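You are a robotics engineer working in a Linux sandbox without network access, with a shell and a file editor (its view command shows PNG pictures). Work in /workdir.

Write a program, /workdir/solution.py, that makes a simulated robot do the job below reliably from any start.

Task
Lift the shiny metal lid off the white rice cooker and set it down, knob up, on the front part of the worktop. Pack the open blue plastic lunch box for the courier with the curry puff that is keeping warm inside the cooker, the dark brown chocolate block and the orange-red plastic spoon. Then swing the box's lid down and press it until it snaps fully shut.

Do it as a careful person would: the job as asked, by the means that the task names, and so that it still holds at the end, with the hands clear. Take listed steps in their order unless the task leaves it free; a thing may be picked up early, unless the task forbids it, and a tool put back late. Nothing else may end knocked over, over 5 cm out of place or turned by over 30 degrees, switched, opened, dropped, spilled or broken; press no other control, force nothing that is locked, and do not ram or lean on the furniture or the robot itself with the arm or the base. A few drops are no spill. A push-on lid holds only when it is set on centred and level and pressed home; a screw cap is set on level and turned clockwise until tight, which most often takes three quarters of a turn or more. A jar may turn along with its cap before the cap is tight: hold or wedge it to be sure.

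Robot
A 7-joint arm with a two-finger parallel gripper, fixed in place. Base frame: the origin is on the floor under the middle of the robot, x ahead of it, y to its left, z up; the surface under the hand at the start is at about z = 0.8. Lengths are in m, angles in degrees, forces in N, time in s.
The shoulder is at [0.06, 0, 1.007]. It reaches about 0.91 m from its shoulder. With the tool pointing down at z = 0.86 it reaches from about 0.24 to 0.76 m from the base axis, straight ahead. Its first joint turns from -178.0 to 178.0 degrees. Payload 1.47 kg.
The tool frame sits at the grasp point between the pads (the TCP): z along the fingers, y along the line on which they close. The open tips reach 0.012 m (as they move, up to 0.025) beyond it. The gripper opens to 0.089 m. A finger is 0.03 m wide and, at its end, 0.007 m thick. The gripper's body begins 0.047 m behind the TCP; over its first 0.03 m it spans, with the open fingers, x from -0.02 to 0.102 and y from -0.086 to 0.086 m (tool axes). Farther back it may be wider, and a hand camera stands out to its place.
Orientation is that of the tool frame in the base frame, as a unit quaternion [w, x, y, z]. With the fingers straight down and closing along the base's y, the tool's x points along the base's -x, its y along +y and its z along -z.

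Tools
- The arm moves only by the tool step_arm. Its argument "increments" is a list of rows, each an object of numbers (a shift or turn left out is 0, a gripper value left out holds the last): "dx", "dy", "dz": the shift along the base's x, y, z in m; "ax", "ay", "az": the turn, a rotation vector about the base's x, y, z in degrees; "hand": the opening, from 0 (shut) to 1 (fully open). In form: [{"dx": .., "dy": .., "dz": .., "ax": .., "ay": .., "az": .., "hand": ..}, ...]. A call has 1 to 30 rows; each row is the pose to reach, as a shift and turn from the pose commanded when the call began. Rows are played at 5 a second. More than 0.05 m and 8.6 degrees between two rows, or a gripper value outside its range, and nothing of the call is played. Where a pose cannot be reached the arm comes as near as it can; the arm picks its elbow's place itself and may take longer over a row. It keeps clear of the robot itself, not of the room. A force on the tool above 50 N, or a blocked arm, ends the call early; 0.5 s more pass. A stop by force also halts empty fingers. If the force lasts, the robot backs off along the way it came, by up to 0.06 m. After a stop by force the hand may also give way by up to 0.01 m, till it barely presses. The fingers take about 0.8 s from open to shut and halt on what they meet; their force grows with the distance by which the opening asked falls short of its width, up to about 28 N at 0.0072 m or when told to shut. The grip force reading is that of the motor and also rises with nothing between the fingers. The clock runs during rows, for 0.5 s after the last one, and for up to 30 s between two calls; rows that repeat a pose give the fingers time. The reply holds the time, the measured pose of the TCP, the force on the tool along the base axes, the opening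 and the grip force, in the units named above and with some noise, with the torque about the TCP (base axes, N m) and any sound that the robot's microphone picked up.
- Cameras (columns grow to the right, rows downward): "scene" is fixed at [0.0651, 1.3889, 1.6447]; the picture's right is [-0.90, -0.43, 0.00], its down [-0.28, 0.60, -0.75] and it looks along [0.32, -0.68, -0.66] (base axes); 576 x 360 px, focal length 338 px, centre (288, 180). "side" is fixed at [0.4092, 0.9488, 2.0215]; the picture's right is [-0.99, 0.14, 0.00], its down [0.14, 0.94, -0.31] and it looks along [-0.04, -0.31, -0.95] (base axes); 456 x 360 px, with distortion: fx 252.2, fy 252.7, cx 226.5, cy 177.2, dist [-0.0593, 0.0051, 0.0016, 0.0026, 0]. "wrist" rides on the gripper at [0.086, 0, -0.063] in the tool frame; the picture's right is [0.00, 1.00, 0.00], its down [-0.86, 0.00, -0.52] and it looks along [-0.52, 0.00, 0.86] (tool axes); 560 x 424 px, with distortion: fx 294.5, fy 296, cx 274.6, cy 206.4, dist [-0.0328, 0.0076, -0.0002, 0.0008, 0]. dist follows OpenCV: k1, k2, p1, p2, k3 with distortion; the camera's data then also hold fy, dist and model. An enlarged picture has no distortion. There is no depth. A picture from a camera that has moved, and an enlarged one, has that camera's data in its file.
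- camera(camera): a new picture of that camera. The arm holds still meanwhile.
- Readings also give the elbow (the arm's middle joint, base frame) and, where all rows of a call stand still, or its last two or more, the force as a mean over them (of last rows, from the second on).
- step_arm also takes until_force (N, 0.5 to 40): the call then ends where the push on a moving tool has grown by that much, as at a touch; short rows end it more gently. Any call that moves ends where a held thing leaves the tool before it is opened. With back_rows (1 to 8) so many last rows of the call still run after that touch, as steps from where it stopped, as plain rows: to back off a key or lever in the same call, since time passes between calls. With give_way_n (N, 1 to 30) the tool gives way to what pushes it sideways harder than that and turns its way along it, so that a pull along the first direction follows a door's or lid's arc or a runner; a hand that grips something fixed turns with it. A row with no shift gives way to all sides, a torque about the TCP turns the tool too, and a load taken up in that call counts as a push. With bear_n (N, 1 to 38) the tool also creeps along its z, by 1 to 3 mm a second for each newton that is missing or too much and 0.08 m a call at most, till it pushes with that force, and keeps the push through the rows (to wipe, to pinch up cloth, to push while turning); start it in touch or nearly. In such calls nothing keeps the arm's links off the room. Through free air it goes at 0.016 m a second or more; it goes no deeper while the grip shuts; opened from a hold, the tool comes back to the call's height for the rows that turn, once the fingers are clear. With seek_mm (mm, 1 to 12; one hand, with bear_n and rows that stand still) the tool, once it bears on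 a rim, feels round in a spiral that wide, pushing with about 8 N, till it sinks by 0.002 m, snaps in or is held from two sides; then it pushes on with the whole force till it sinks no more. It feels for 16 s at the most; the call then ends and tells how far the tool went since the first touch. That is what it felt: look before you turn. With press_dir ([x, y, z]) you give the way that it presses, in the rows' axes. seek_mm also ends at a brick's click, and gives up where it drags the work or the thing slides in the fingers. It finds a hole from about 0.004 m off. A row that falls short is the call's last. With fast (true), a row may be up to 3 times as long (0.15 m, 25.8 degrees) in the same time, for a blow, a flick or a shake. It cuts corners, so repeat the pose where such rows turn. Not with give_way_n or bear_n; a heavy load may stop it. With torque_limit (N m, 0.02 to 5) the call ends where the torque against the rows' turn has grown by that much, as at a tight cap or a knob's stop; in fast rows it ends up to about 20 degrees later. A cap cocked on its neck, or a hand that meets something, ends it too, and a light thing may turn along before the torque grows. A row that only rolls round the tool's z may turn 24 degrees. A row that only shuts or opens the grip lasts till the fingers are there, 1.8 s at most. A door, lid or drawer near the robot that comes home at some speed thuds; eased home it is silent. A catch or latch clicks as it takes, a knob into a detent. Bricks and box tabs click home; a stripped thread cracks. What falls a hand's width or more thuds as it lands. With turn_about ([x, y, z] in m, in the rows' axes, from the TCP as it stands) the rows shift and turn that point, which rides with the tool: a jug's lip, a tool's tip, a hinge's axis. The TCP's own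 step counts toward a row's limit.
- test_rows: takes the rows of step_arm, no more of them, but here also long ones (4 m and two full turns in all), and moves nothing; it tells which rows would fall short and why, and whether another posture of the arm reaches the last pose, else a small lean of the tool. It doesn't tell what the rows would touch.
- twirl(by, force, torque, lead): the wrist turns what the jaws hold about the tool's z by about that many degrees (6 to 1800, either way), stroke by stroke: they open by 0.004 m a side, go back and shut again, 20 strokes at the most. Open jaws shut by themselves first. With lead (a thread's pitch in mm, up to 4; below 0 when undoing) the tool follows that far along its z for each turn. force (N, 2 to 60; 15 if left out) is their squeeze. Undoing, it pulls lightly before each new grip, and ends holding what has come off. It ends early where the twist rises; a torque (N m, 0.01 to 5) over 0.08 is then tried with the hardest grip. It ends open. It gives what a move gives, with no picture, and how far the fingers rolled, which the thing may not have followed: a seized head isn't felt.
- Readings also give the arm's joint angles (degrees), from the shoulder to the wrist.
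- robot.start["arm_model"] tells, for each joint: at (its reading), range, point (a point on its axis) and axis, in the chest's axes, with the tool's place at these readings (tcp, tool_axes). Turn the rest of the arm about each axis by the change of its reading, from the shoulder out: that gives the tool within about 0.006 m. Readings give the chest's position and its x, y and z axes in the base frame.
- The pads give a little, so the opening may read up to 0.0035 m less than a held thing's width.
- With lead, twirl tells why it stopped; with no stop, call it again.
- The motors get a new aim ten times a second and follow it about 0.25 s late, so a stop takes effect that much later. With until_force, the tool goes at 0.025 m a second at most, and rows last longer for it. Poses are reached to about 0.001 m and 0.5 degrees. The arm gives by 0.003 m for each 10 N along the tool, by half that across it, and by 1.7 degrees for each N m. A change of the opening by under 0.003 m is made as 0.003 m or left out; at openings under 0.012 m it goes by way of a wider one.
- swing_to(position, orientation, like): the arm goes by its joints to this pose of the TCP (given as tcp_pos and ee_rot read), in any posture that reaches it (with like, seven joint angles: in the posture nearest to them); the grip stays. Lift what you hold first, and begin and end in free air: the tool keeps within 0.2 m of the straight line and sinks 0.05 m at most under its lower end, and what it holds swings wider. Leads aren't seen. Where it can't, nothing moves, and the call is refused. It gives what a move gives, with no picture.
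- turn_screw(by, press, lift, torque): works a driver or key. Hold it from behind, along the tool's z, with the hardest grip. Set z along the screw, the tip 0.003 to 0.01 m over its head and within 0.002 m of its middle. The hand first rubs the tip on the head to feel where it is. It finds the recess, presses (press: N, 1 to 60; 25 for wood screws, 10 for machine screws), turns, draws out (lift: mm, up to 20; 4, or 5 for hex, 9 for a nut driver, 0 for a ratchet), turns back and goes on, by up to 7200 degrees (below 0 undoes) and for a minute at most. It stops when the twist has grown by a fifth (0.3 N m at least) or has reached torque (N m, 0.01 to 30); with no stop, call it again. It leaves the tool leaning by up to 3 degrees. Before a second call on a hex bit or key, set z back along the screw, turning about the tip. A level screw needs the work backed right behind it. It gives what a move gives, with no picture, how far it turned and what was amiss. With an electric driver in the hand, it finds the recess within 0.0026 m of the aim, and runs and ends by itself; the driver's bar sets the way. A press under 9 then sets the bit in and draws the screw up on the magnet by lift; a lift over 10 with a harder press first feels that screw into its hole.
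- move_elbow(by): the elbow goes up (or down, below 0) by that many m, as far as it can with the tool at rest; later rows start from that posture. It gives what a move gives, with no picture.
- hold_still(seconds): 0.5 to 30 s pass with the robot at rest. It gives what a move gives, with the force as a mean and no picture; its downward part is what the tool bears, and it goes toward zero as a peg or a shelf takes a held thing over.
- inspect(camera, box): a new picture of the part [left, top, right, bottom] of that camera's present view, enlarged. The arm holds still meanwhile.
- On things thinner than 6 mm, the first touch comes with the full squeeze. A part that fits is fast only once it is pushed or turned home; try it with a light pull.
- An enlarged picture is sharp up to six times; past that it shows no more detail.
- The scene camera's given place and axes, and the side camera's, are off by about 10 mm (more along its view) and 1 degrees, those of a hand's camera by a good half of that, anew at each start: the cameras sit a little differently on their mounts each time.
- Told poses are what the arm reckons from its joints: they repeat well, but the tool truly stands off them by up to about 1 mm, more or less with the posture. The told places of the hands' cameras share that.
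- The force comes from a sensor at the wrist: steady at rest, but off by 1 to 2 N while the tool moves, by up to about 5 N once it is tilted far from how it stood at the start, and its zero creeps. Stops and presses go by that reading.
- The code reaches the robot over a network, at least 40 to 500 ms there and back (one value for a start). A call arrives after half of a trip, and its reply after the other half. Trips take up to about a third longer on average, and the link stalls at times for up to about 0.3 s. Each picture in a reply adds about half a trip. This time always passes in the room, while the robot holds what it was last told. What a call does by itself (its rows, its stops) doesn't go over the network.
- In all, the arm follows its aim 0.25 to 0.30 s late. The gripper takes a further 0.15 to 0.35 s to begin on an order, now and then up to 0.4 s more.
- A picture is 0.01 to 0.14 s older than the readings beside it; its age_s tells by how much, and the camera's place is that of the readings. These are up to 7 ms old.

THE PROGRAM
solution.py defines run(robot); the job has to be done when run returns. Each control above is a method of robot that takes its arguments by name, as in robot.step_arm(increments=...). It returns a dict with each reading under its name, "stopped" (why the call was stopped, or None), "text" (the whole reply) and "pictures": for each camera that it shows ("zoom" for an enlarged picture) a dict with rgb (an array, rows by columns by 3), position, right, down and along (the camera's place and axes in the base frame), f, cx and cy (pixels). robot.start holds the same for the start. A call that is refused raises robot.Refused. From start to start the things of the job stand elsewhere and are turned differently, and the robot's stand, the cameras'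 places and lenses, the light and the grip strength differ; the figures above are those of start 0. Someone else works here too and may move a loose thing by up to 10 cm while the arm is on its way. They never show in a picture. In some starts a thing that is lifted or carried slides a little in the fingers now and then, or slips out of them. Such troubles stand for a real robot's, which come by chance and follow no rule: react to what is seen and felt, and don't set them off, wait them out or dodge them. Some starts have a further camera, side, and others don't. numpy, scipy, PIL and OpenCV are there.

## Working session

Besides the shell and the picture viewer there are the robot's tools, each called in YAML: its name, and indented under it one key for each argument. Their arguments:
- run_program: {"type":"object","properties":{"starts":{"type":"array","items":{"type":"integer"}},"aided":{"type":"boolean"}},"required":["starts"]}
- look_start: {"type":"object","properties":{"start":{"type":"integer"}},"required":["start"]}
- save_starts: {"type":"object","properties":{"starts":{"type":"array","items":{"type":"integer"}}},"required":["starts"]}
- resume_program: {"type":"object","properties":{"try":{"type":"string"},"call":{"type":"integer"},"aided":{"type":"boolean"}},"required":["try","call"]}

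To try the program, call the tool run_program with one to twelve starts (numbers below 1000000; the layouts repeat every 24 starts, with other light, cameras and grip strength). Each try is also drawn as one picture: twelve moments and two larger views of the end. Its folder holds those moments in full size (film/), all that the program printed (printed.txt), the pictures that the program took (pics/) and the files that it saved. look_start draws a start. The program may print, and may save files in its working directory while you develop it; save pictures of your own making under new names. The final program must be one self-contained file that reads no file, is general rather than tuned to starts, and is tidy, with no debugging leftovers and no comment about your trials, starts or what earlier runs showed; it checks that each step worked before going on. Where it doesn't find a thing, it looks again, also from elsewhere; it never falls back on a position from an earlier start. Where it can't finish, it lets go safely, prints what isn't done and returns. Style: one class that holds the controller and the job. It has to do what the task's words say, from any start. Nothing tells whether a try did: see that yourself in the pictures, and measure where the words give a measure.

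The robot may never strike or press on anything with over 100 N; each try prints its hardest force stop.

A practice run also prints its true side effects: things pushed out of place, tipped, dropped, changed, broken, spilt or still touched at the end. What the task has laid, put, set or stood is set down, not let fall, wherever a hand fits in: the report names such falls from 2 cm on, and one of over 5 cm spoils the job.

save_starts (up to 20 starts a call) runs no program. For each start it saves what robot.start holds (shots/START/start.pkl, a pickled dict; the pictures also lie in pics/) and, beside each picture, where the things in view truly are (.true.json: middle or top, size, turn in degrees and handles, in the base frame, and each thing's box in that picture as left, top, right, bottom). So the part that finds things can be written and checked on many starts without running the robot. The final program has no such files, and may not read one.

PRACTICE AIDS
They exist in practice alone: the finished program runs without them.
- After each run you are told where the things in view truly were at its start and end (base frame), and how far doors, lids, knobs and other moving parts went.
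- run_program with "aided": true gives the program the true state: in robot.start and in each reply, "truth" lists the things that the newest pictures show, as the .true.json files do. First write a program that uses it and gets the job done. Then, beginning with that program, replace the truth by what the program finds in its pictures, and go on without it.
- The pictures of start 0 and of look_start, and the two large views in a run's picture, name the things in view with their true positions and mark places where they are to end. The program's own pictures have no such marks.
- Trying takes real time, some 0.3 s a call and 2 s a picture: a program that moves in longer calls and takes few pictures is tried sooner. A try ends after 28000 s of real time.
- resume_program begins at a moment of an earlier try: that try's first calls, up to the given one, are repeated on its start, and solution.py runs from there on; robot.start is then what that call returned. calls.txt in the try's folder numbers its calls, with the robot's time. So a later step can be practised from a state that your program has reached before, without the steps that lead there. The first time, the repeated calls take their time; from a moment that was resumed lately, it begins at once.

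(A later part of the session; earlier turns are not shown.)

```bash
cd /workdir && sed -n 400,800p final_95d18a33.py
```

```text
                           eye=np.array(picture["position"]),
                           axes=np.column_stack([picture[axis] for axis in ("right", "down", "along")]))


def remounted(view, shift, twist=(0, 0, 0)):
    """The view with its camera shifted, and then turned about the TCP, both in tool axes."""
    pos, rot = view.tool
    twist = turn(rot @ twist)
    return SimpleNamespace(**{**vars(view), "eye": pos + twist @ (view.eye + rot @ shift - pos),
                              "axes": twist @ view.axes})


def project(view, points):
    seen = (points - view.eye) @ view.axes @ view.lens.T
    return seen[..., :2] / np.maximum(seen[..., 2:], 1e-3)


def cast(view, pixel, height):
    """The point at this height that a pixel shows."""
    ray = view.axes @ np.linalg.solve(view.lens, np.r_[pixel, 1])
    return view.eye + ray * (height - view.eye[2]) / min(ray[2], -1e-3)


def sample(view, image, points):
    """What an image in the view's pixels holds at a sheet of points; zero outside the picture."""
    pixels = np.clip(project(view, points), -9, 9999).astype(np.float32)
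    return cv2.remap(image.astype(np.float32), pixels[..., 0], pixels[..., 1], cv2.INTER_LINEAR)


def silhouette(view, parts):
    """The pixels that these convex parts cover."""
    mask = np.zeros(view.rgb.shape[:2], np.uint8)
    for part in parts:
        part = part[(part - view.eye) @ view.axes[:, 2] > 0.005]
        if len(part):
            corners = np.rint(np.clip(project(view, part), -8000, 8000) * 8).astype(np.int32)
            cv2.fillConvexPoly(mask, cv2.convexHull(corners), 1, shift=3)
    return mask > 0


def outside(view, parts, pixels):
    """How far each pixel reaches outside the silhouette of these convex parts; negative inside."""
    distances = []
    for part in parts:
        corners = project(view, part)
        hull = corners[cv2.convexHull(corners.astype(np.float32), returnPoints=False)[:, 0]]
        normals = unit((np.roll(hull, -1, axis=0) - hull)[:, ::-1] * [1, -1]).T
        distances.append((pixels @ normals - (corners @ normals).max(axis=0)).max(axis=1))
    return np.min(distances, axis=0) + 0.5


def grown(mask, *steps):
    """A mask grown by each number of pixels in turn, or shrunk where that is below zero."""
    for step in steps:
        disc = cv2.getStructuringElement(cv2.MORPH_ELLIPSE, (2 * abs(step) + 1,) * 2)
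        mask = (cv2.dilate if step > 0 else cv2.erode)(mask.astype(np.uint8), disc) > 0
    return mask


def contours(mask):
    return cv2.findContours(mask.astype(np.uint8), cv2.RETR_EXTERNAL, cv2.CHAIN_APPROX_NONE)[0]


def convex(mask):
    """The pixels within a mask's convex hull."""
    hulls = [cv2.convexHull(np.vstack(contours(mask)))] if mask.any() else []
    return cv2.drawContours(np.zeros(mask.shape, np.uint8), hulls, -1, 1, cv2.FILLED) > 0


def border(mask, hidden, most=120):
    """Pixels spread along the visible part of a mask's outer border."""
    pixels = np.vstack([np.zeros((0, 1, 2), int), *contours(mask)])[:, 0]
    pixels = pixels[~grown(hidden, 2)[pixels[:, 1], pixels[:, 0]]]
    return pixels[::len(pixels) // most + 1]


def blobs(mask, least):
    """The connected patches of a mask with at least so many pixels, holes filled, and their middles."""
    for contour in contours(grown(mask, 2, -3, 1)):
        if cv2.contourArea(contour) >= least:
            blob = cv2.drawContours(np.zeros(mask.shape, np.uint8), [contour], 0, 1, cv2.FILLED) > 0
            yield blob, np.argwhere(blob).mean(axis=0)[::-1]


def trimmed(view, blob):
    """A blob with its border moved to where the colour is halfway between its own and its surroundings'."""
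    core, near = grown(blob, -1), grown(blob, 3)
    gaps = []
    for region in (core, ~near):
        weight = region.astype(np.float32)
        mean = cv2.blur(view.rgb * weight[..., None], (11, 11)) / (cv2.blur(weight, (11, 11))[..., None] + 1e-6)
        gaps.append(norm(view.rgb - mean))
    return grown(core | (near & (gaps[0] < gaps[1])), 1, -1)


def worktop_tint(views):
    """Red and blue against green for the worktop, the commonest pale yellow in these views."""
    logs = np.vstack([view.logs[::3, ::3].reshape(-1, 3) for view in views])
    tints = logs[:, ::2] - logs[:, 1:2]
    pale = (logs[:, 1] > np.log(100)) & (np.abs(tints[:, 0] - 0.05) < 0.22) & (np.abs(tints[:, 1] + 0.38) < 0.42)
    if pale.sum() < 500:
        raise RuntimeError("cannot see the worktop")
    yellow = pale & (tints[:, 1] < np.mean(np.percentile(tints[pale, 1], [10, 90])))
    tint = np.median(tints[yellow], axis=0)
    unclipped = yellow & (logs.max(axis=1) <= max(CLIPPED, np.percentile(logs[yellow].max(axis=1), 3)))
    return np.array([np.median(tints[unclipped, 0]), tint[1]])


def colour_masks(view, tint):
    """The pixels that have the colour of each kind of thing, judged against the worktop's."""
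    red, blue = np.moveaxis(view.logs[..., ::2] - view.logs[..., 1:2] - tint, -1, 0)
    red_clipped, green_clipped = np.moveaxis(view.logs[..., :2] > CLIPPED, -1, 0)
    red = np.where(red_clipped, np.maximum(red, 0), red)
    red = np.where(green_clipped, np.minimum(red, 0), red)
    light = view.logs[..., 1] - np.log(60)
    brown = (red + 0.25 * blue + 0.02 * light ** 2 > 0.145 + 0.03 * light) & (red > 0.1)
    yellow = ~brown & (red > -0.15) & (light > -0.6) & (blue < np.minimum(0.33 * light - 0.12, 0.13 * light - 0.03))
    pale = (np.abs(red + 0.02) < 0.14) & ((np.abs(blue - 0.12) < 0.32) | (red_clipped & green_clipped)) & (light > 0)
    glossy_orange = red_clipped & (red > 0.04 + np.abs(blue) / 2) & (blue > -0.13)
    masks = {
        "box": (blue + 0.6 * red > 0.33) & (red < -0.04) & (light > -1) & (light < 1.3),
        "spoon": ((red > 0.3) & (red + 0.3 * light > 0.55)) | glossy_orange,
        "chocolate": brown & (red + 0.3 * light < 0.55) & (light > -1.7) & (light < 0.85),
        "curry puff": yellow & (red - 0.5 * blue > 0.11),
        "yellow": yellow,
        "worktop": pale & (blue + 0.8 * red < 0.075),
        "floor": pale & (blue + 0.8 * red > 0.1) & (light > 0.5) & (view.logs[..., 2] < np.log(205)) & ~green_clipped,
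        "pale": pale,
        "dull": (np.abs(red) < 0.25) & (np.abs(blue - 0.05) < 0.4)}
    return {kind: mask & ~view.hidden for kind, mask in masks.items()}


def robust_fit(misfit, starts, keep=3):
    """The numbers that make a misfit in pixels smallest, stray pixels aside, from the best of the starts."""
    for loss in ("soft_l1", "cauchy"):
        fits = [least_squares(misfit, start, loss=loss, xtol=1e-4, ftol=1e-3, max_nfev=20) for start in starts]
        starts = [fit.x for fit in sorted(fits, key=lambda fit: fit.cost)[:keep]]
    return starts[0]


def mount_shift(views):
    """How far the hand's camera sits off its told place, in tool axes, going by the open fingers."""
    view, brightest = views[0], np.max([view.logs.mean(axis=-1) for view in views], axis=0)
    y, tip = FULL_OPENING / 2, tip_reach(FULL_OPENING) - 0.0003
    pad = np.vstack([block((-0.0146, 0.0146), (y + 0.0004, y + 0.0077), tip),
                     block((-0.0146, 0.0146), (y + 0.0004, y + 0.0098), tip - 0.04)])
    pads = [placed(pad * [1, side, 1], *view.tool) for side in (1, -1)]
    rows, pixels = np.indices(brightest.shape)[0], []
    for pad in pads:
        expected = silhouette(view, [pad])
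        labels = ndimage.label(grown(brightest < np.percentile(brightest[expected], 25) + 0.8, -2, 2))[0]
        finger = labels == np.bincount(labels[expected & (labels > 0)], minlength=1).argmax()
        pixels.append(border(finger, rows > rows[finger].min() + 95))

    def misfit(shift):
        return outside(remounted(view, shift / 1000), pads, np.vstack(pixels))

    if min(map(len, pixels)) > 40:
        shift = robust_fit(misfit, [np.zeros(3)])
        if np.median(np.abs(misfit(shift))) < 1.5 and norm(shift) < 30:
            return shift / 1000
    raise RuntimeError("cannot make out the fingers")


def mount_twist(matches):
    """The turn of the hand's camera at which several views of the box agree, and the box's pose."""
    def box(x):
        return posed(matches[0].at + vec(x[0], x[1], 0) / 1000, matches[0].yaw + x[2] * DEG, matches[0].tilt)

    def misfit(x):
        return np.concatenate([5 * x[3:]] + [outside(remounted(match.view, np.zeros(3), x[3:] * DEG),
                                                     solids("box", box(x)), match.pixels) for match in matches])

    best = robust_fit(misfit, [np.zeros(6)])
    return best[3:] * DEG, box(best)


def scored(found, view, name, blob, hidden):
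    """A thing's pose with how well it covers a blob, and how much of it is in view."""
    parts = solids(name, found)
    model = silhouette(view, parts) & ~hidden
    found.score = np.sum(model & (blob | view.masks[name])) / max(np.sum(model | (blob & ~hidden)), 1)
    found.shown = np.mean(sample(view, ~hidden, np.vstack(parts)[None]))
    found.view, found.pixels = view, border(blob, hidden)
    return found


def fit_level(view, name, blob, hidden, guesses):
    """Slide and turn a thing from the guesses until its silhouette matches a blob."""
    pixels = border(blob, hidden)
    if len(pixels) < 20:
        return None

    def thing(x):
        return posed(vec(x[0] / 1000, x[1] / 1000, guesses[0].at[2]), x[2] * DEG, guesses[0].tilt)

    best = robust_fit(lambda x: outside(view, solids(name, thing(x)), pixels),
                      [np.r_[guess.at[:2] * 1000, guess.yaw / DEG] for guess in guesses])
    return scored(thing(best), view, name, blob, hidden)


def fit_propped(level, blob, earlier):
    """Fit a spoon that lies on other things, also to earlier matches of it from elsewhere."""
    sight = level.view.eye - level.at

    def spoon(x):
        return posed(level.at + (vec(x[0], x[1], 0) + sight / sight[2] * abs(x[2])) / 1000, *(x[3:] * DEG))

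    def misfit(x):
        parts = solids("spoon", spoon(x))
        return np.concatenate([x[4:] / 12] + [outside(match.view, parts, match.pixels) for match in [level] + earlier])

    best = robust_fit(misfit, [[0, 0, 25, level.yaw / DEG, tilt, roll] for tilt in (-25, 0, 25) for roll in (-25, 25)])
    return scored(spoon(best), level.view, "spoon", blob, level.view.hidden)


def best_of(matches):
    return max(filter(None, matches), key=lambda match: match.score * min(match.shown + 0.3, 1), default=None)


def is_plain(match):
    return match is not None and match.score > 0.68 and match.shown > 0.5


def circle_scores(views, sheet, radius):
    """For each point of a level sheet, how much of a circle around it runs along edges in the views."""
    radius /= sheet[1, 0, 0] - sheet[0, 0, 0]
    steps = np.arange(-int(radius) - 3, int(radius) + 4)
    offsets = steps[:, None] + 1j * steps
    band = np.exp(-(np.abs(offsets) - radius) ** 2)
    edges, shown = 0, 0
    for view in views:
        top, visible = sample(view, view.logs, sheet), grown(sample(view, ~view.hidden, sheet) > 0.99, -2)
        slopes = ((cv2.Sobel(top, -1, 0, 1) + 1j * cv2.Sobel(top, -1, 1, 0)) ** 2).sum(axis=-1)
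        edges, shown = edges + visible * slopes / (np.abs(slopes) + 0.3), shown + visible
    return (fftconvolve(edges, band * np.exp(-2j * np.angle(offsets)), "same").real
            / np.maximum(fftconvolve(shown, band, "same"), 0.6 * len(views) ** 0.5 * band.sum()))


def peak(scores):
    return np.unravel_index(scores.argmax(), scores.shape)


def patch(centre, reach, cell=0.001):
    steps = np.arange(-reach, reach, cell)
    return centre + vec(steps[:, None], steps, 0)


def votes(views, masks, height=TABLE):
    """A map of how many of the views show their mask at this height."""
    return sum(sample(view, mask, flat(GRID) + UP * height) for view, mask in zip(views, masks))


def metal_discs(views, foot):
    """A map of how well the views show a dull disc of the lid's size that stands at this height."""
    dull, shown = (ndimage.uniform_filter(votes(views, masks, foot + LID_RIM), 28)
                   for masks in ([view.masks["dull"] for view in views], [~view.hidden for view in views]))
    return (circle_scores(views, flat(GRID) + UP * (foot + LID_RIM), LID_RADIUS)
            * np.clip(2 * dull / (shown + 0.01) - 0.4, 0, 1))


def fit_lid(view, near, reach):
    """The lid within reach of a place, knob up and maybe a little propped, scored by how well knob and rim show."""
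    options = []
    for rise in (0, 0.006, 0.012):
        sheet = patch(near + UP * rise, LID_RADIUS + reach)
        knob = circle_scores([view], sheet + UP * (LID_HEIGHT - 0.002), KNOB_RADIUS - 0.0015)
        rim = ndimage.maximum_filter(circle_scores([view], sheet + UP * LID_RIM, LID_RADIUS), 7)
        best = peak((knob + 0.5 * rim) * (norm(flat(sheet - near)) < reach))
        found = posed(sheet[best])
        found.score, found.shown = min(1.25 * knob[best], 2.2 * rim[best]), 1.0
        options.append((rim[best] - 6 * rise, found))
    return max(options, key=lambda option: option[0])[1]


def front_edge(views):
    """The direction into the worktop and the offset of the line that best parts it from the floor."""
    top, floor = (votes(views, [view.masks[kind] for view in views])[::2, ::2] for kind in ("worktop", "floor"))
    seen = top + floor > 0.5
    points, sides = GRID[::2, ::2][seen], np.sign(top - floor)[seen]
    options = []
    for inward in heading(np.arange(360) * DEG):
        behind = np.cumsum(np.bincount(((points @ inward + 1.5) / CELL).astype(int), sides))
        options.append((behind.min(), inward, (behind.argmin() + 1) * CELL - 1.5))
    return min(options, key=lambda option: option[0])[1:]


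class LunchPacker:
    """The controller of the arm, what it knows of the room, and the job."""

    def __init__(self, robot):
        self.robot = robot
        self.things, self.last_places, self.failed_grasps, self.load = {}, {}, defaultdict(list), None
        self.mount, self.tint = [np.zeros(3), np.zeros(3)], None
        self.inward = self.edge = self.open_end = self.room = self.headroom = self.way_back = None
        self.survey_turns = cycle(np.array([0, 25, -20, 50]) * DEG)
        self.opening, self.has_knocked = robot.start["grip_width"], False
        self.note(robot.start)
        model = robot.start["arm_model"]
        points, axes = np.array(model["point"]), np.array(model["axis"])
        hand = np.array(model["tcp"]) - points[5]
        self.shoulder = points[1] + robot.start["chest position"]
        self.upper_arm, self.forearm = norm(points[3] - points[1]), norm(points[5] - points[3])
        self.upper_arm_bend = np.arccos(unit(points[3] - points[1]) @ axes[2])
        self.forearm_bend = np.arccos(unit(points[5] - points[3]) @ axes[4])
        camera = robot.start["pictures"]["wrist"]
        self.pictures = [make_view(camera, (self.pos, self.rot))]
        self.camera_place = (camera["position"] - self.pos) @ self.rot
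        self.camera_axis = camera["along"] @ self.rot
        self.hand_length = hand @ axes[6]
        self.wrist_offset = norm(hand - self.hand_length * axes[6])

    # ------------------------------------------------------------ moving

    def note(self, reply):
        self.reply = reply
        self.pos = np.array(reply["tcp_pos"])
        self.rot = Rotation.from_quat(np.roll(reply["ee_rot"], -1)).as_matrix()

    def follow(self, poses, pace=0.035, **guards):
        """Move through the poses in even rows. False if the arm was stopped on the way."""
        start, rows, (pos, rot) = [(self.pos, self.rot)], [], (self.pos, self.rot)
        for goal, goal_rot in poses:
            twist = Rotation.from_matrix(goal_rot @ rot.T).as_rotvec()
            count = int(max(norm(goal - pos) / pace, norm(twist) / (7 * DEG))) + 1
            rows += [(pos + (goal - pos) * k / count, turn(twist * k / count) @ rot)
                     for k in range(1, count + 1)]
            pos, rot = goal, goal_rot
        for first in range(0, len(rows), 22):
            increments = []
            for pos, rot in rows[first:first + 22]:
                twist = Rotation.from_matrix(rot @ self.rot.T).as_rotvec(degrees=True)
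                values = np.r_[pos - self.pos, twist].tolist()
                increments.append(dict(zip(("dx", "dy", "dz", "ax", "ay", "az"), values)))
            self.note(self.robot.step_arm(increments=increments + increments[-1:], **guards))
            reached = np.argmin([norm(pos - self.pos) + 0.1 * np.abs(rot - self.rot).max() for pos, rot in rows])
            self.way_back = (start + rows[:reached])[:-4:-1]
            if self.reply["stopped"]:
                return False
        return True

    def go(self, *poses, pace=0.035):
        """Move through free air. Back away from anything met there, and move slowly from then on."""
        self.follow(poses, pace / 2 if self.has_knocked else pace)
        presses = norm(self.reply["force"]) > 12
        if self.reply["stopped"] or presses:
            reason = self.reply["stopped"] or "the hand met something on its way"
            self.has_knocked |= "left the tool" not in reason
            if presses or "blocked" in reason:
                self.follow(self.way_back, 0.02)
            raise RuntimeError(reason)
        if norm(self.pos - poses[-1][0]) > 0.008:
            raise RuntimeError("the arm fell short of its aim")

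    def shift(self, step, pace=0.035):
        self.go((self.pos + step, self.rot), pace=pace)

    def touch(self, goal, rot, force, pace=0.005):
        """Creep toward the goal. True if the tool met something on the way."""
        return not self.follow([(goal, rot)], pace, until_force=force)

    def grip(self, opening, **options):
        row = {"hand": float(np.clip(opening / FULL_OPENING, 0, 1))}
        self.note(self.robot.step_arm(increments=[row] * 4, **options))
        self.opening = opening

    def squeeze(self, width, force=5.6, stiffness=1450):
        """Close on soft food of about this width until it is held with about this force."""
        opening = width
        for _ in range(5):
            if self.opening - opening < 0.8 * SMALLEST_GRIP_STEP:
                self.grip(self.opening + 1.5 * SMALLEST_GRIP_STEP)
            self.grip(min(opening, self.opening - SMALLEST_GRIP_STEP))
            self.note(self.robot.hold_still(seconds=0.5))
            lacking = force - self.reply["grasp_force"]
            opening = self.opening - lacking / stiffness
            if lacking < 1.3 or opening < width - 0.014:
                return

    def swing(self, pos, rot):
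        """Go to a pose by the joints and arrive with the elbow up; failing that, go straight."""
        quaternion = np.roll(Rotation.from_matrix(rot).as_quat(), 1)
        try:
            self.note(self.robot.swing_to(position=pos.tolist(), orientation=quaternion.tolist(),
                                          like=(self.posture(pos, rot).joints / DEG).tolist()))
        except self.robot.Refused:
            self.follow([(pos, rot)])
        if self.reply["stopped"]:
            raise RuntimeError(self.reply["stopped"])

    def polar(self, pos, rot, wrist_angle):
        """A pose as radius, bearing, yaw and lean, all seen from the shoulder."""
        out = flat(pos - self.shoulder)
        lean, yaw = lean_and_yaw(spin(-azimuth(out)) @ rot)
        return np.array([norm(out), azimuth(out), wrap(yaw + wrist_angle) - wrist_angle, lean[0], lean[1]])

    def travel(self, pos, rot):
        """Go to a pose by the clearest route, and a low one if the hand carries something."""
        start = self.polar(self.pos, self.rot, self.reply["joint angles"][6] * DEG)
        goal = self.polar(pos, rot, self.posture(pos, rot).joints[6])
        radii = [np.inf] + [radius for radius in (0.5, 0.42, 0.34, 0.28) if radius < max(start[0], goal[0]) - 0.03]
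```

```bash
cd /workdir && sed -n 800,1200p final_95d18a33.py
```

```text
        radii = [np.inf] + [radius for radius in (0.5, 0.42, 0.34, 0.28) if radius < max(start[0], goal[0]) - 0.03]
        poses = min((self.plan_route(start, goal, radius, pos[2]) for radius in radii),
                    key=lambda route: route.cost).poses
        legs = np.array_split(np.arange(len(poses)), len(poses) // 16 + 1)
        for leg in legs:
            self.go(*(poses[k] for k in leg))
            if self.load:
                self.check_load()
            if abs(self.reply["joint angles"][2]) > (10 if leg is legs[-1] and not self.load else 28):
                self.swing(*poses[leg[-1]])

    # ---------------------------------------------------------- planning

    def posture(self, pos, rot):
        """With the elbow up: the wrist's place, the forearm's way and the joint angles."""
        axis, forearm = rot[..., 2], unit(flat(pos - self.shoulder))
        for _ in range(6):
            across = unit(forearm - dot(forearm, axis)[..., None] * axis)
            wrist = pos - self.hand_length * axis - self.wrist_offset * across - self.shoulder
            span = norm(wrist)
            slope = np.arcsin(wrist[..., 2] / span)
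            rise = slope - corner_angle(span, self.forearm, self.upper_arm) - self.forearm_bend
            forearm = unit(flat(wrist)) * np.cos(rise)[..., None] + UP * np.sin(rise)[..., None]
        stoop = np.pi / 2 - slope - corner_angle(span, self.upper_arm, self.forearm) - self.upper_arm_bend
        left = unit(np.cross(UP, forearm))
        joints = [azimuth(wrist), stoop, 0 * stoop, np.pi / 2 - rise - stoop,
                  np.arctan2(dot(axis, left), dot(axis, np.cross(left, forearm))), np.arccos(dot(forearm, axis)),
                  np.arctan2(-dot(across, rot[..., 1]), dot(across, rot[..., 0]))]
        return SimpleNamespace(wrist=wrist + self.shoulder, forearm=forearm, joints=np.array(joints))

    def strain(self, pos, rot):
        """A cost for poses near the ends of the arm's reach or of its wrist's ranges."""
        arm = self.posture(pos, rot)
        wrist, (bend, roll) = arm.wrist - self.shoulder, arm.joints[5:] / DEG
        ahead = dot(wrist, unit(flat(pos - self.shoulder)))
        return (shortfall(0.035, self.upper_arm + self.forearm - norm(wrist)) + shortfall(0.125, ahead)
                + excess(22, bend) ** 2 / 20 + excess(np.abs(roll), 152) ** 2 / 2)

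    def distances(self, name, points):
        """Signed distances from points to one of the known things."""
        thing = self.things[name]
        local = into(thing, points)
        if name == "box":
            taper = np.clip((BOX_RIM - local[..., 2:]) / (BOX_RIM - BOX_FLOOR), 0, 1) * 0.011
            outer = prism_distance(local, BOX_HALF - taper, 0, BOX_RIM, 0.02)
            inner = prism_distance(local, BOX_HALF - taper - 0.003, -1, 2, 0.02)
            on_flap = (local - HINGE) @ flap_axes(thing.tilt) + flat(HINGE)
            flap = np.maximum(prism_distance(on_flap, BOX_HALF, 0, FLAP_DEPTH, 0.02),
                              -prism_distance(on_flap, BOX_HALF - 0.009, -1, FLAP_DEPTH - 0.009, 0.02))
            thumb_bar = prism_distance(on_flap + [0, BOX_HALF[1], 0], THUMB_BAR_HALF, 0, 0.02)
            return np.min([np.maximum(outer, -inner), flap, thumb_bar], axis=0)
        if name == "cooker":
            body = np.minimum(cylinder_distance(local, COOKER_RADIUS, 0, POT_RIM),
                              cylinder_distance(local, LEVER_REACH, 0, LEVER_TOP))
            return np.maximum(body, np.minimum(POT_RADIUS - norm(flat(local)), local[..., 2] - POT_FLOOR + 0.02))
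        if name == "lid":
            return np.minimum(cylinder_distance(local, LID_RADIUS, 0, thing.at[2] + dome_height(norm(flat(local)))),
                              cylinder_distance(local, KNOB_RADIUS + 0.008, 0, thing.at[2] + LID_HEIGHT))
        size = SIZES[name]
        return prism_distance(local, size[:2] / 2, 0, thing.at[2] + size[2], size[1] / 3)

    def crowding(self, points, margin, ignore=None):
        """A cost for each set of points that comes near known things, clutter or the robot's foot."""
        low, high = points.reshape(-1, 3).min(axis=0), points.reshape(-1, 3).max(axis=0)
        foot = cylinder_distance(points - flat(self.shoulder), 0.08, 0, self.shoulder[2] + 0.06)
        cost = shortfall(0.02, foot.min(axis=-1))
        cost += 0.1 * shortfall(0.02, on_map(self.headroom, points).min(axis=-1))
        for name, thing in self.things.items():
            apart = norm(flat(np.clip(thing.at, low, high) - thing.at))
            if name != ignore and apart < (0.22 if name in ("box", "cooker", "lid") else 0.1):
                cost += shortfall(margin, self.distances(name, points).min(axis=-1))
        return cost

    def pose_cost(self, pos, rot, points, margin, ignore=None):
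        """The cost of a tool pose for the joints, for these points on the hand and for the forearm."""
        arm = self.posture(pos, rot)
        side = unit(np.cross(UP, arm.forearm))
        underside = np.stack([arm.wrist - arm.forearm * back + side * out - UP * (0.06 - abs(out) / 3)
                              for back in (0, 0.06, 0.12, 0.18) for out in (-0.08, 0, 0.08)], axis=-2)
        body = np.concatenate([placed(points, pos, rot), underside], axis=-2)
        return self.crowding(body, margin, ignore) + self.strain(pos, rot)

    def approach_cost(self, pos, rot, away, points, margin, ignore):
        """The cost of coming down to a hover that lies away from the pose, and on to the pose."""
        way = np.stack([pos + away * share for share in (0, 0.2, 0.45, 0.7, 1)] + [pos + away + UP * 0.05])
        return self.pose_cost(way, np.broadcast_to(rot, way.shape + (3,)), points, margin, ignore).max(axis=0)

    def plan_route(self, start, goal, radius, end_height):
        """Poses that draw in to the radius, swing across and reach out, no higher than they must."""
        corners = [start] + [np.r_[min(end[0], radius), end[1:]] for end in (start, goal)] + [goal]
        states = [start]
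        for a, b in zip(corners, corners[1:]):
            lengths = np.abs(b - a) * [1, max(a[0], b[0]), 0.23, 0.25, 0.25]
            length = max(norm(lengths[:2]), norm(lengths[2:]) + 0.23 * abs(b[1] - a[1]))
            states += list(np.linspace(a, b, int(np.ceil(length / 0.026 - 0.02)) + 1)[1:])
        reach, bearing, yaw, lean_x, lean_y = np.array(states + [goal]).T
        rot = spin(bearing) @ turn(vec(lean_x, lean_y, 0)) @ attitude(yaw)
        heights = np.sort(np.r_[self.pos[2], end_height, TABLE + np.geomspace(0.085, 0.42, 22)])
        pos = flat(self.shoulder) + (heading(bearing) * reach[:, None])[:, None] + UP * heights[:, None]
        rots = np.broadcast_to(rot[:, None], pos.shape + (3,))
        points = outline(self.reply["grip_width"], self.load)
        low_parts = placed(points[points[:, 2] > 0], pos, rots)
        lowest = low_parts[..., 2].min(axis=-1)
        cost = (self.pose_cost(pos, rots, points[points[:, 2] <= 0], 0.026) + 0.3
                + self.crowding(low_parts, 0.014 if self.load else 0.03))
        if self.load:
            over_edge = excess(0.03, self.depth(pos + apply(rots, self.load.foot)))
            cost += shortfall(BOX_RIM + 0.012, lowest) + 40 * (lowest - TABLE) + 150 * over_edge
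        else:
            cost += 60 * excess(TABLE + 0.1, lowest)
        levels, total = cheapest_profile(cost, heights, *np.searchsorted(heights, [self.pos[2], end_height]))
        poses = [(pos[k, level], rot[k]) for k, level in enumerate(levels)]
        return SimpleNamespace(poses=poses + [(vec(*pos[-1, 0, :2], end_height), rot[-1])], cost=total)

    def plan_grasp(self, name):
        """The best tool pose at which to close on an item, and the width to expect."""
        thing, style = self.things[name], GRASPS[name]
        options = []
        for yaw, width in grip_lines(name, thing):
            points = hand_points(width + style.spare)

            def pose(skew, lean, roll, along, yaw=yaw, width=width):
                pitch = np.copysign(np.interp(np.abs(lean), (0, 1), style.pitch), lean)
                return grip_pose(name, thing, attitude(yaw + skew, pitch, roll), width, along)

            def cost(skew, lean, roll, along, pose=pose, points=points):
                pos, rot = pose(skew, lean, roll, along)
                return (self.approach_cost(pos, rot, -rot[..., 2] * HOVER, points, 0.012, name)
                        + 10 * (skew / style.skew) ** 2 + 15 * (roll / style.roll) ** 2 + 6 * lean ** 2
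                        + 1e4 * (along - style.along[1]) ** 2)

            bounds = [(-style.skew, style.skew), (-1, 1), (-style.roll, style.roll), style.along[::2]]
            best, value = search(cost, bounds)
            failures = sum(np.cos(yaw - failed) > 0.9 for failed in self.failed_grasps[name])
            rank = value + 200 * width + 20 * failures
            options.append(SimpleNamespace(pose=pose(*best), width=width, cost=value, rank=rank))
        return min(options, key=lambda option: option.rank)

    def plan_knob_grasp(self):
        """The grasp on the lid's knob that leans so as to reach the best spot for the lid."""
        lid, width = self.things["lid"], 2 * KNOB_RADIUS
        swings = np.array([0, -20, 20, -45, 45]) * DEG
        options = []
        for pitch in (20, 34, 6):
            rot = attitude(azimuth(lid.at - self.shoulder) + swings, pitch * DEG)
            pos = grip_pose("lid", lid, rot, width)[0]
            costs = self.approach_cost(pos, rot, -rot[..., 2] * HOVER, hand_points(0.07), 0.012, "lid")
            costs += self.strain(pos + UP * 0.06, rot) + 3 * np.abs(swings) + abs(pitch - 20) / 5
            pose = pos[costs.argmin()], rot[costs.argmin()]
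            spot = self.plan_lid_spot(as_load("lid", lid, pose, width))
            options.append(SimpleNamespace(pose=pose, width=width, cost=costs.min() + spot.cost))
        return min(options, key=lambda option: option.cost)

    def plan_packing(self, name):
        """The best tool pose at which to let the held item go in the box, and the item's place."""
        box, load = self.things["box"], self.load
        slots, points = np.array(SLOTS[name]), outline(load.width + RELEASE_SPARE * 0.8, load)

        def pose(x, y, yaw):
            rot = spin(box.yaw + yaw) @ load.rot
            return out_of(box, vec(x, y, BOX_FLOOR)) - apply(rot, load.foot), rot

        def cost(x, y, yaw):
            pos, rot = pose(x, y, yaw)
            local = into(box, placed(load.points, pos, rot))
            total = shortfall(0.007, -prism_distance(local, BOX_INNER, -1, 2, 0.015).max(axis=-1))
            if name != "spoon":
                total += 0.3 * shortfall(0, SPOON_LANE - local[..., 1].max(axis=-1))
            return (total + self.approach_cost(pos, rot, UP * HOVER, points, 0.005, name)
                    + 150 * norm(np.c_[x, y][:, None] - slots).min(axis=-1))

        found = [search(cost, [(-0.07, 0.07), (-0.04, 0.04), (yaw - np.pi / 2, yaw + np.pi / 2)])
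                 for yaw in (0, np.pi)]
        (x, y, yaw), value = min(found, key=lambda option: option[1])
        place = posed(out_of(box, [x, y, BOX_FLOOR]), box.yaw + yaw)
        return SimpleNamespace(pose=pose(x, y, yaw), place=place, cost=value)

    def plan_lid_spot(self, load):
        """The roomiest spot in the front part of the worktop at which the lid can be set down."""
        cooker = self.things["cooker"].at
        off_middle, aside = np.abs(self.depth(GRID) - LID_DEPTH), self.aside(GRID)
        usable = (self.room > LID_RADIUS - 0.01) & (off_middle < 0.125) & (aside < MOST_ASIDE)
        if not usable.any():
            raise RuntimeError("no free spot for the lid")
        spots = GRID[usable]
        cost = (shortfall(0.01, self.room - LID_RADIUS) + 120 * excess(0.04, self.room - LID_RADIUS)
                + 20 * off_middle + 450 * excess(off_middle, 0.056)
                + 450 * excess(aside, 0.11) + 30 * excess(-aside, 0.4))[usable]
        gaps = [norm(flat(spots - cooker)) - COOKER_RADIUS]
        for name in self.things.keys() - {"lid", "cooker"}:
            heights = [0.005, 0.04, 0.13, 0.17] if name == "box" else [0.005]
            gaps.append(self.distances(name, spots[:, None] + vec(0, 0, heights)).min(axis=-1))
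        for gap in gaps:
            cost += shortfall(0.018, gap - LID_RADIUS) + 120 * excess(0.08, gap - LID_RADIUS)
        swing = np.repeat(np.array([0, -20, 20, -45, 45]) * DEG, len(spots))
        spots, cost = np.tile(spots, (5, 1)), np.tile(cost, 5) + 3 * np.abs(swing)
        rot = spin(azimuth(spots - self.shoulder) + swing) @ load.rot
        pos = spots - apply(rot, load.foot)
        cost += self.strain(pos, rot) + self.strain(pos + UP * HOVER, rot)
        best = np.argsort(cost)[np.unique(np.geomspace(1, len(cost), 400).astype(int)) - 1]
        cost = cost[best] + self.approach_cost(pos[best], rot[best], UP * HOVER, hand_points(0.06), 0.02, "lid")
        best = best[cost.argmin()]
        return SimpleNamespace(pose=(pos[best], rot[best]), cost=cost.min(), place=posed(spots[best]))

    def plan_swing(self):
        """Tool poses that put the shut fingers behind the box's lid and walk it down."""
        box = self.things["box"]
        angles = np.r_[box.tilt, np.linspace(box.tilt, 12 * DEG, 14)]
        gaps = np.r_[0.034, np.full(14, 0.006)]
        tips = HINGE + apply(flap_axes(angles), vec(0, -0.115, FLAP_DEPTH + gaps))
        points = hand_points(0)

        def poses(x, yaw, pitch, roll):
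            rot = attitude(yaw + azimuth(box.at - self.shoulder), pitch, roll)
            return out_of(box, tips + vec(x, 0, 0)[..., None, :]) - tip_reach(0) * rot[..., None, :, 2], rot

        def cost(x, yaw, pitch, roll):
            pos, rot = poses(x, yaw, pitch, roll)
            total = 40 * (pitch ** 2 + roll ** 2) + 1500 * x ** 2 + 6 * np.sin(azimuth(rot[..., 0]) - box.yaw) ** 2
            for k in (0, 4, 8, 14):
                total += self.pose_cost(pos[:, k], rot, points, 0.02, "box")
                body = into(box, placed(points[points[:, 2] < -0.02], pos[:, k], rot))
                on_flap = (body - HINGE) @ flap_axes(angles[k]) + flat(HINGE)
                total += shortfall(0.008, prism_distance(on_flap, BOX_HALF, 0, FLAP_DEPTH).min(axis=-1))
            return total + self.strain(pos[:, 0] + UP * 0.08, rot)

        found = [search(cost, [(-0.06, 0.06), (yaw - np.pi / 2, yaw + np.pi / 2), (-0.45, 0.45), (-0.45, 0.45)])
                 for yaw in (-np.pi / 2, np.pi / 2)]
        best, value = min(found, key=lambda option: option[1])
        pos, rot = poses(*best)
        return SimpleNamespace(way=pos, rot=rot, cost=value)

    def plan_press(self):
        """The tool pose at which the shut fingers rest over the catch of the shut box."""
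        tip = out_of(self.things["box"], [0, -0.052, HINGE[2] + FLAP_DEPTH])

        def pose(yaw, pitch, roll):
            rot = attitude(yaw, pitch, roll)
            return flat(tip - tip_reach(0) * rot[..., 2]) + vec(0, 0, tip[2] + lowest_tip(rot, 0)), rot

        def cost(yaw, pitch, roll):
            return (self.approach_cost(*pose(yaw, pitch, roll), UP * 0.04, hand_points(0), 0.02, "box")
                    + 100 * (pitch ** 2 + roll ** 2) + np.abs(wrap(yaw - azimuth(self.rot[:, 0]))))

        return pose(*search(cost, [(-np.pi, np.pi), (-0.4, 0.4), (-0.4, 0.4)])[0])

    def plan_view(self, target, distance, slant=12 * DEG):
        """A tool pose from which the hand's camera looks down on the target, clear of the fingers."""
        bearing = azimuth(target - self.shoulder)

        def pose(yaw, pitch, roll):
            rot = attitude(bearing + yaw, pitch, roll)
            sight = apply(rot, turn([0, slant, 0]) @ self.camera_axis)
            return target - sight * distance - apply(rot, self.camera_place), rot, sight

        def cost(yaw, pitch, roll):
            pos, rot, sight = pose(yaw, pitch, roll)
            return (self.pose_cost(pos, rot, outline(FULL_OPENING, self.load), 0.035)
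                    + 200 * (1 + sight[..., 2]) + np.abs(yaw) + 10 * roll ** 2)

        best, value = search(cost, [(-2.2, 2.2), (-10 * DEG, 50 * DEG), (-0.4, 0.4)], 15)
        return SimpleNamespace(pose=pose(*best)[:2], cost=value)

    # ----------------------------------------------------------- looking

    def take_picture(self):
        return make_view(self.robot.camera(camera="wrist")["pictures"]["wrist"], (self.pos, self.rot))

    def develop(self, view):
        """A view with its camera's true place, the pixels that the hand hides and its colour masks."""
        view = remounted(view, *self.mount)
        view.hidden = silhouette(view, [placed(part, *view.tool) for part in finger_parts(self.reply["grip_width"])])
        view.hidden[[0, -1]] = view.hidden[:, [0, -1]] = True
        view.masks = colour_masks(view, self.tint)
        return view

    def look(self):
        return self.develop(self.take_picture())

    def depth(self, points):
        """How far points lie behind the worktop's front edge."""
        return points @ self.inward - self.edge

    def aside(self, points):
        """How far points lie past the cooker, toward the crowded end of the worktop."""
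        return (self.things["cooker"].at - points) @ self.open_end

    def footing(self, view, pixel, height):
        """The place on the pot's floor, the box's floor or the worktop under a thing seen at this pixel."""
        in_pot, in_box, on_table = (flat(cast(view, pixel, floor + height)) + UP * floor
                                    for floor in (POT_FLOOR, BOX_FLOOR, TABLE))
        if "cooker" in self.things and norm(flat(in_pot - self.things["cooker"].at)) < POT_RADIUS:
            return in_pot
        return in_box if np.all(np.abs(into(self.things["box"], in_box)[:2]) < BOX_HALF) else on_table

    def may_lie_at(self, place):
        """Whether a place is within reach, on the worktop and not under the cooker or its lid."""
        covered = any(self.distances(name, place + UP * 0.005) < 0 for name in self.things.keys() & {"lid", "cooker"})
        return norm(place - self.shoulder) < REACH and self.depth(place) > -0.02 and not covered

    def may_be_on_lid(self, name, place):
        """Whether an item was lost near this place, and would touch the lid that lies there on the worktop."""
        lid = self.things.get("lid")
        return (lid is not None and norm(place - lid.at) < LID_RADIUS + SIZES[name][0] / 2
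                and name in self.last_places and norm(place - self.last_places[name]) < 0.15)

    def match_item(self, view, name):
        """The best match for an item among the patches of its colour in the open, in the pot or on the lid."""
        colour, hidden = view.masks[name], view.hidden | (grown(view.masks["spoon"], 2) & (name != "spoon"))
        if name == "curry puff":
            mouths = [out_of(self.things["box"], rounded_rectangle(BOX_HALF - 0.004, 0.02, BOX_RIM)),
                      out_of(self.things["cooker"], ring(POT_RADIUS - 0.003, POT_RIM))]
            colour = colour | (view.masks["yellow"] & silhouette(view, mouths))
        open_ground = view.masks["pale"] | view.masks["box"]
        yaws = np.arange(0, np.pi if name == "chocolate" else 2 * np.pi, np.pi / 4)
        matches = []
        for blob, middle in blobs(colour & ~hidden, 40):
            at = self.footing(view, middle, SIZES[name][2] / 2)
            size = blob.sum() / max(silhouette(view, solids(name, posed(at))).sum(), 1)
            around = grown(blob, 7) & ~grown(blob, 4) & ~hidden
            in_the_open = np.sum(around & open_ground) > 0.45 * np.sum(around)
            on_lid = at[2] == TABLE and self.may_be_on_lid(name, at)
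            if 0.25 < size < 3 and (on_lid or (self.may_lie_at(at) and (in_the_open or at[2] == POT_FLOOR))):
                blob = trimmed(view, blob)
                level = fit_level(view, name, blob, hidden, [posed(at, yaw) for yaw in yaws])
                if level and on_lid:
                    level = fit_level(view, name, blob, hidden, [resting_on(self.things["lid"], name, level)])
                matches.append(level)
                if name == "spoon" and level and level.score < 0.88 and level.shown > 0.8:
                    matches.append(self.match_propped(level, blob))
        return best_of(matches)

    def match_propped(self, level, blob):
        """The spoon lying on other things, if that explains the blob clearly better than lying level."""
        before = self.things.get("spoon")
        propped = fit_propped(level, blob, [before]) if hasattr(before, "view") else None
        if not propped or propped.score < 0.82:
            propped = fit_propped(level, blob, [])
        return propped if propped.score > level.score + 0.05 and propped.at[2] > level.at[2] + 0.008 else None

    def match_box(self, view):
        """The best match for the box, with its lid open or down."""
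        matches = []
        for blob, middle in blobs(grown(view.masks["box"], 3, -3), 2500):
            at = cast(view, middle, BOX_RIM) - UP * (BOX_RIM - TABLE)
            guesses = [posed(at - heading(yaw + np.pi / 2) * 0.05, yaw, FLAP_OPEN) for yaw in np.arange(12) * np.pi / 6]
            matches.append(fit_level(view, "box", blob, view.hidden, guesses))
            if "box" in self.things:
                lid_down = posed(at, self.things["box"].yaw, FLAP_AJAR)
                matches.append(fit_level(view, "box", blob, view.hidden, [lid_down]))
        return best_of(matches)

    def match_lid(self, view):
        """The best match for the upright lid, on the cooker or on the worktop."""
        cooker = flat(self.things["cooker"].at)
        places = [GRID[peak(metal_discs([view], TABLE) * (norm(flat(GRID - cooker)) > COOKER_RADIUS))]]
        if "lid" in self.things and self.things["lid"].at[2] < POT_FLOOR:
            places.append(flat(self.things["lid"].at) + UP * TABLE)
        return best_of([fit_lid(view, cooker + UP * LID_SEAT, COOKER_RADIUS)]
                       + [fit_lid(view, place, 0.04) for place in places])

    def spot(self, name, view=None):
        """Look for a thing and note its pose. False if it is not in plain view."""
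        view = view or self.look()
        if name == "curry puff":
            sheet = patch(flat(self.things["cooker"].at) + UP * POT_RIM, POT_RADIUS + 0.11, 0.0015)
            rim = circle_scores([view], sheet, POT_RADIUS)
            if rim.max() > 0.8:
                self.things["cooker"] = posed(sheet[peak(rim)])
        match = (self.match_item(view, name) if name in SIZES
                 else self.match_box(view) if name == "box" else self.match_lid(view))
        if not is_plain(match):
            return False
        if name == "chocolate" and name in self.things:
            match.yaw = self.things[name].yaw + wrap(2 * (match.yaw - self.things[name].yaw)) / 2
        self.things[name] = match
        return True

    def box_is_in_place(self):
        """Whether the box stands where it was: from close by, no blue shows beside it and no worktop in it."""
        view, box = self.look(), self.things["box"]
        blue = grown(view.masks["box"], -2, 2)
        allowed = silhouette(view, [padded(part, 0.008) for part in solids("box", box)])
        tray = silhouette(view, [out_of(box, rounded_rectangle(BOX_INNER, 0.02, BOX_RIM))]) & ~view.hidden
        held = silhouette(view, [padded(placed(self.load.points, *view.tool), 0.016)] if self.load else [])
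        seen = np.any([blue & False] + [blob for blob, _ in blobs(blue, 2500) if np.any(blob & allowed)], axis=0)
        bare = tray & view.masks["pale"] & ~convex(seen) & ~held
        return np.sum(seen & ~allowed) < 1200 and np.sum(bare) < 2500 and np.sum(tray & blue) >= 0.3 * np.sum(tray)

    def search_places(self, name):
        """Places at which to look for a thing: where it was last, around the box, then all along the worktop."""
        box = self.things["box"]
        last = self.things[name].at if name in self.things else self.last_places.get(name, box.at)
        in_front, in_reach = np.abs(self.depth(GRID) - 0.2) < 0.1, norm(GRID - self.shoulder) < 0.72
        free = GRID[(self.headroom > 0.1) & in_front & in_reach & (self.aside(GRID) < MOST_ASIDE)]
        places = [last]
        for place in [box.at, out_of(box, [0, 0.22, TABLE])] + list(free[np.argsort(norm(free - last))][::7]):
            if norm(flat(np.array(places) - place)).min() > 0.17 and on_map(self.headroom, place) > 0:
                places.append(place)
        return places
```

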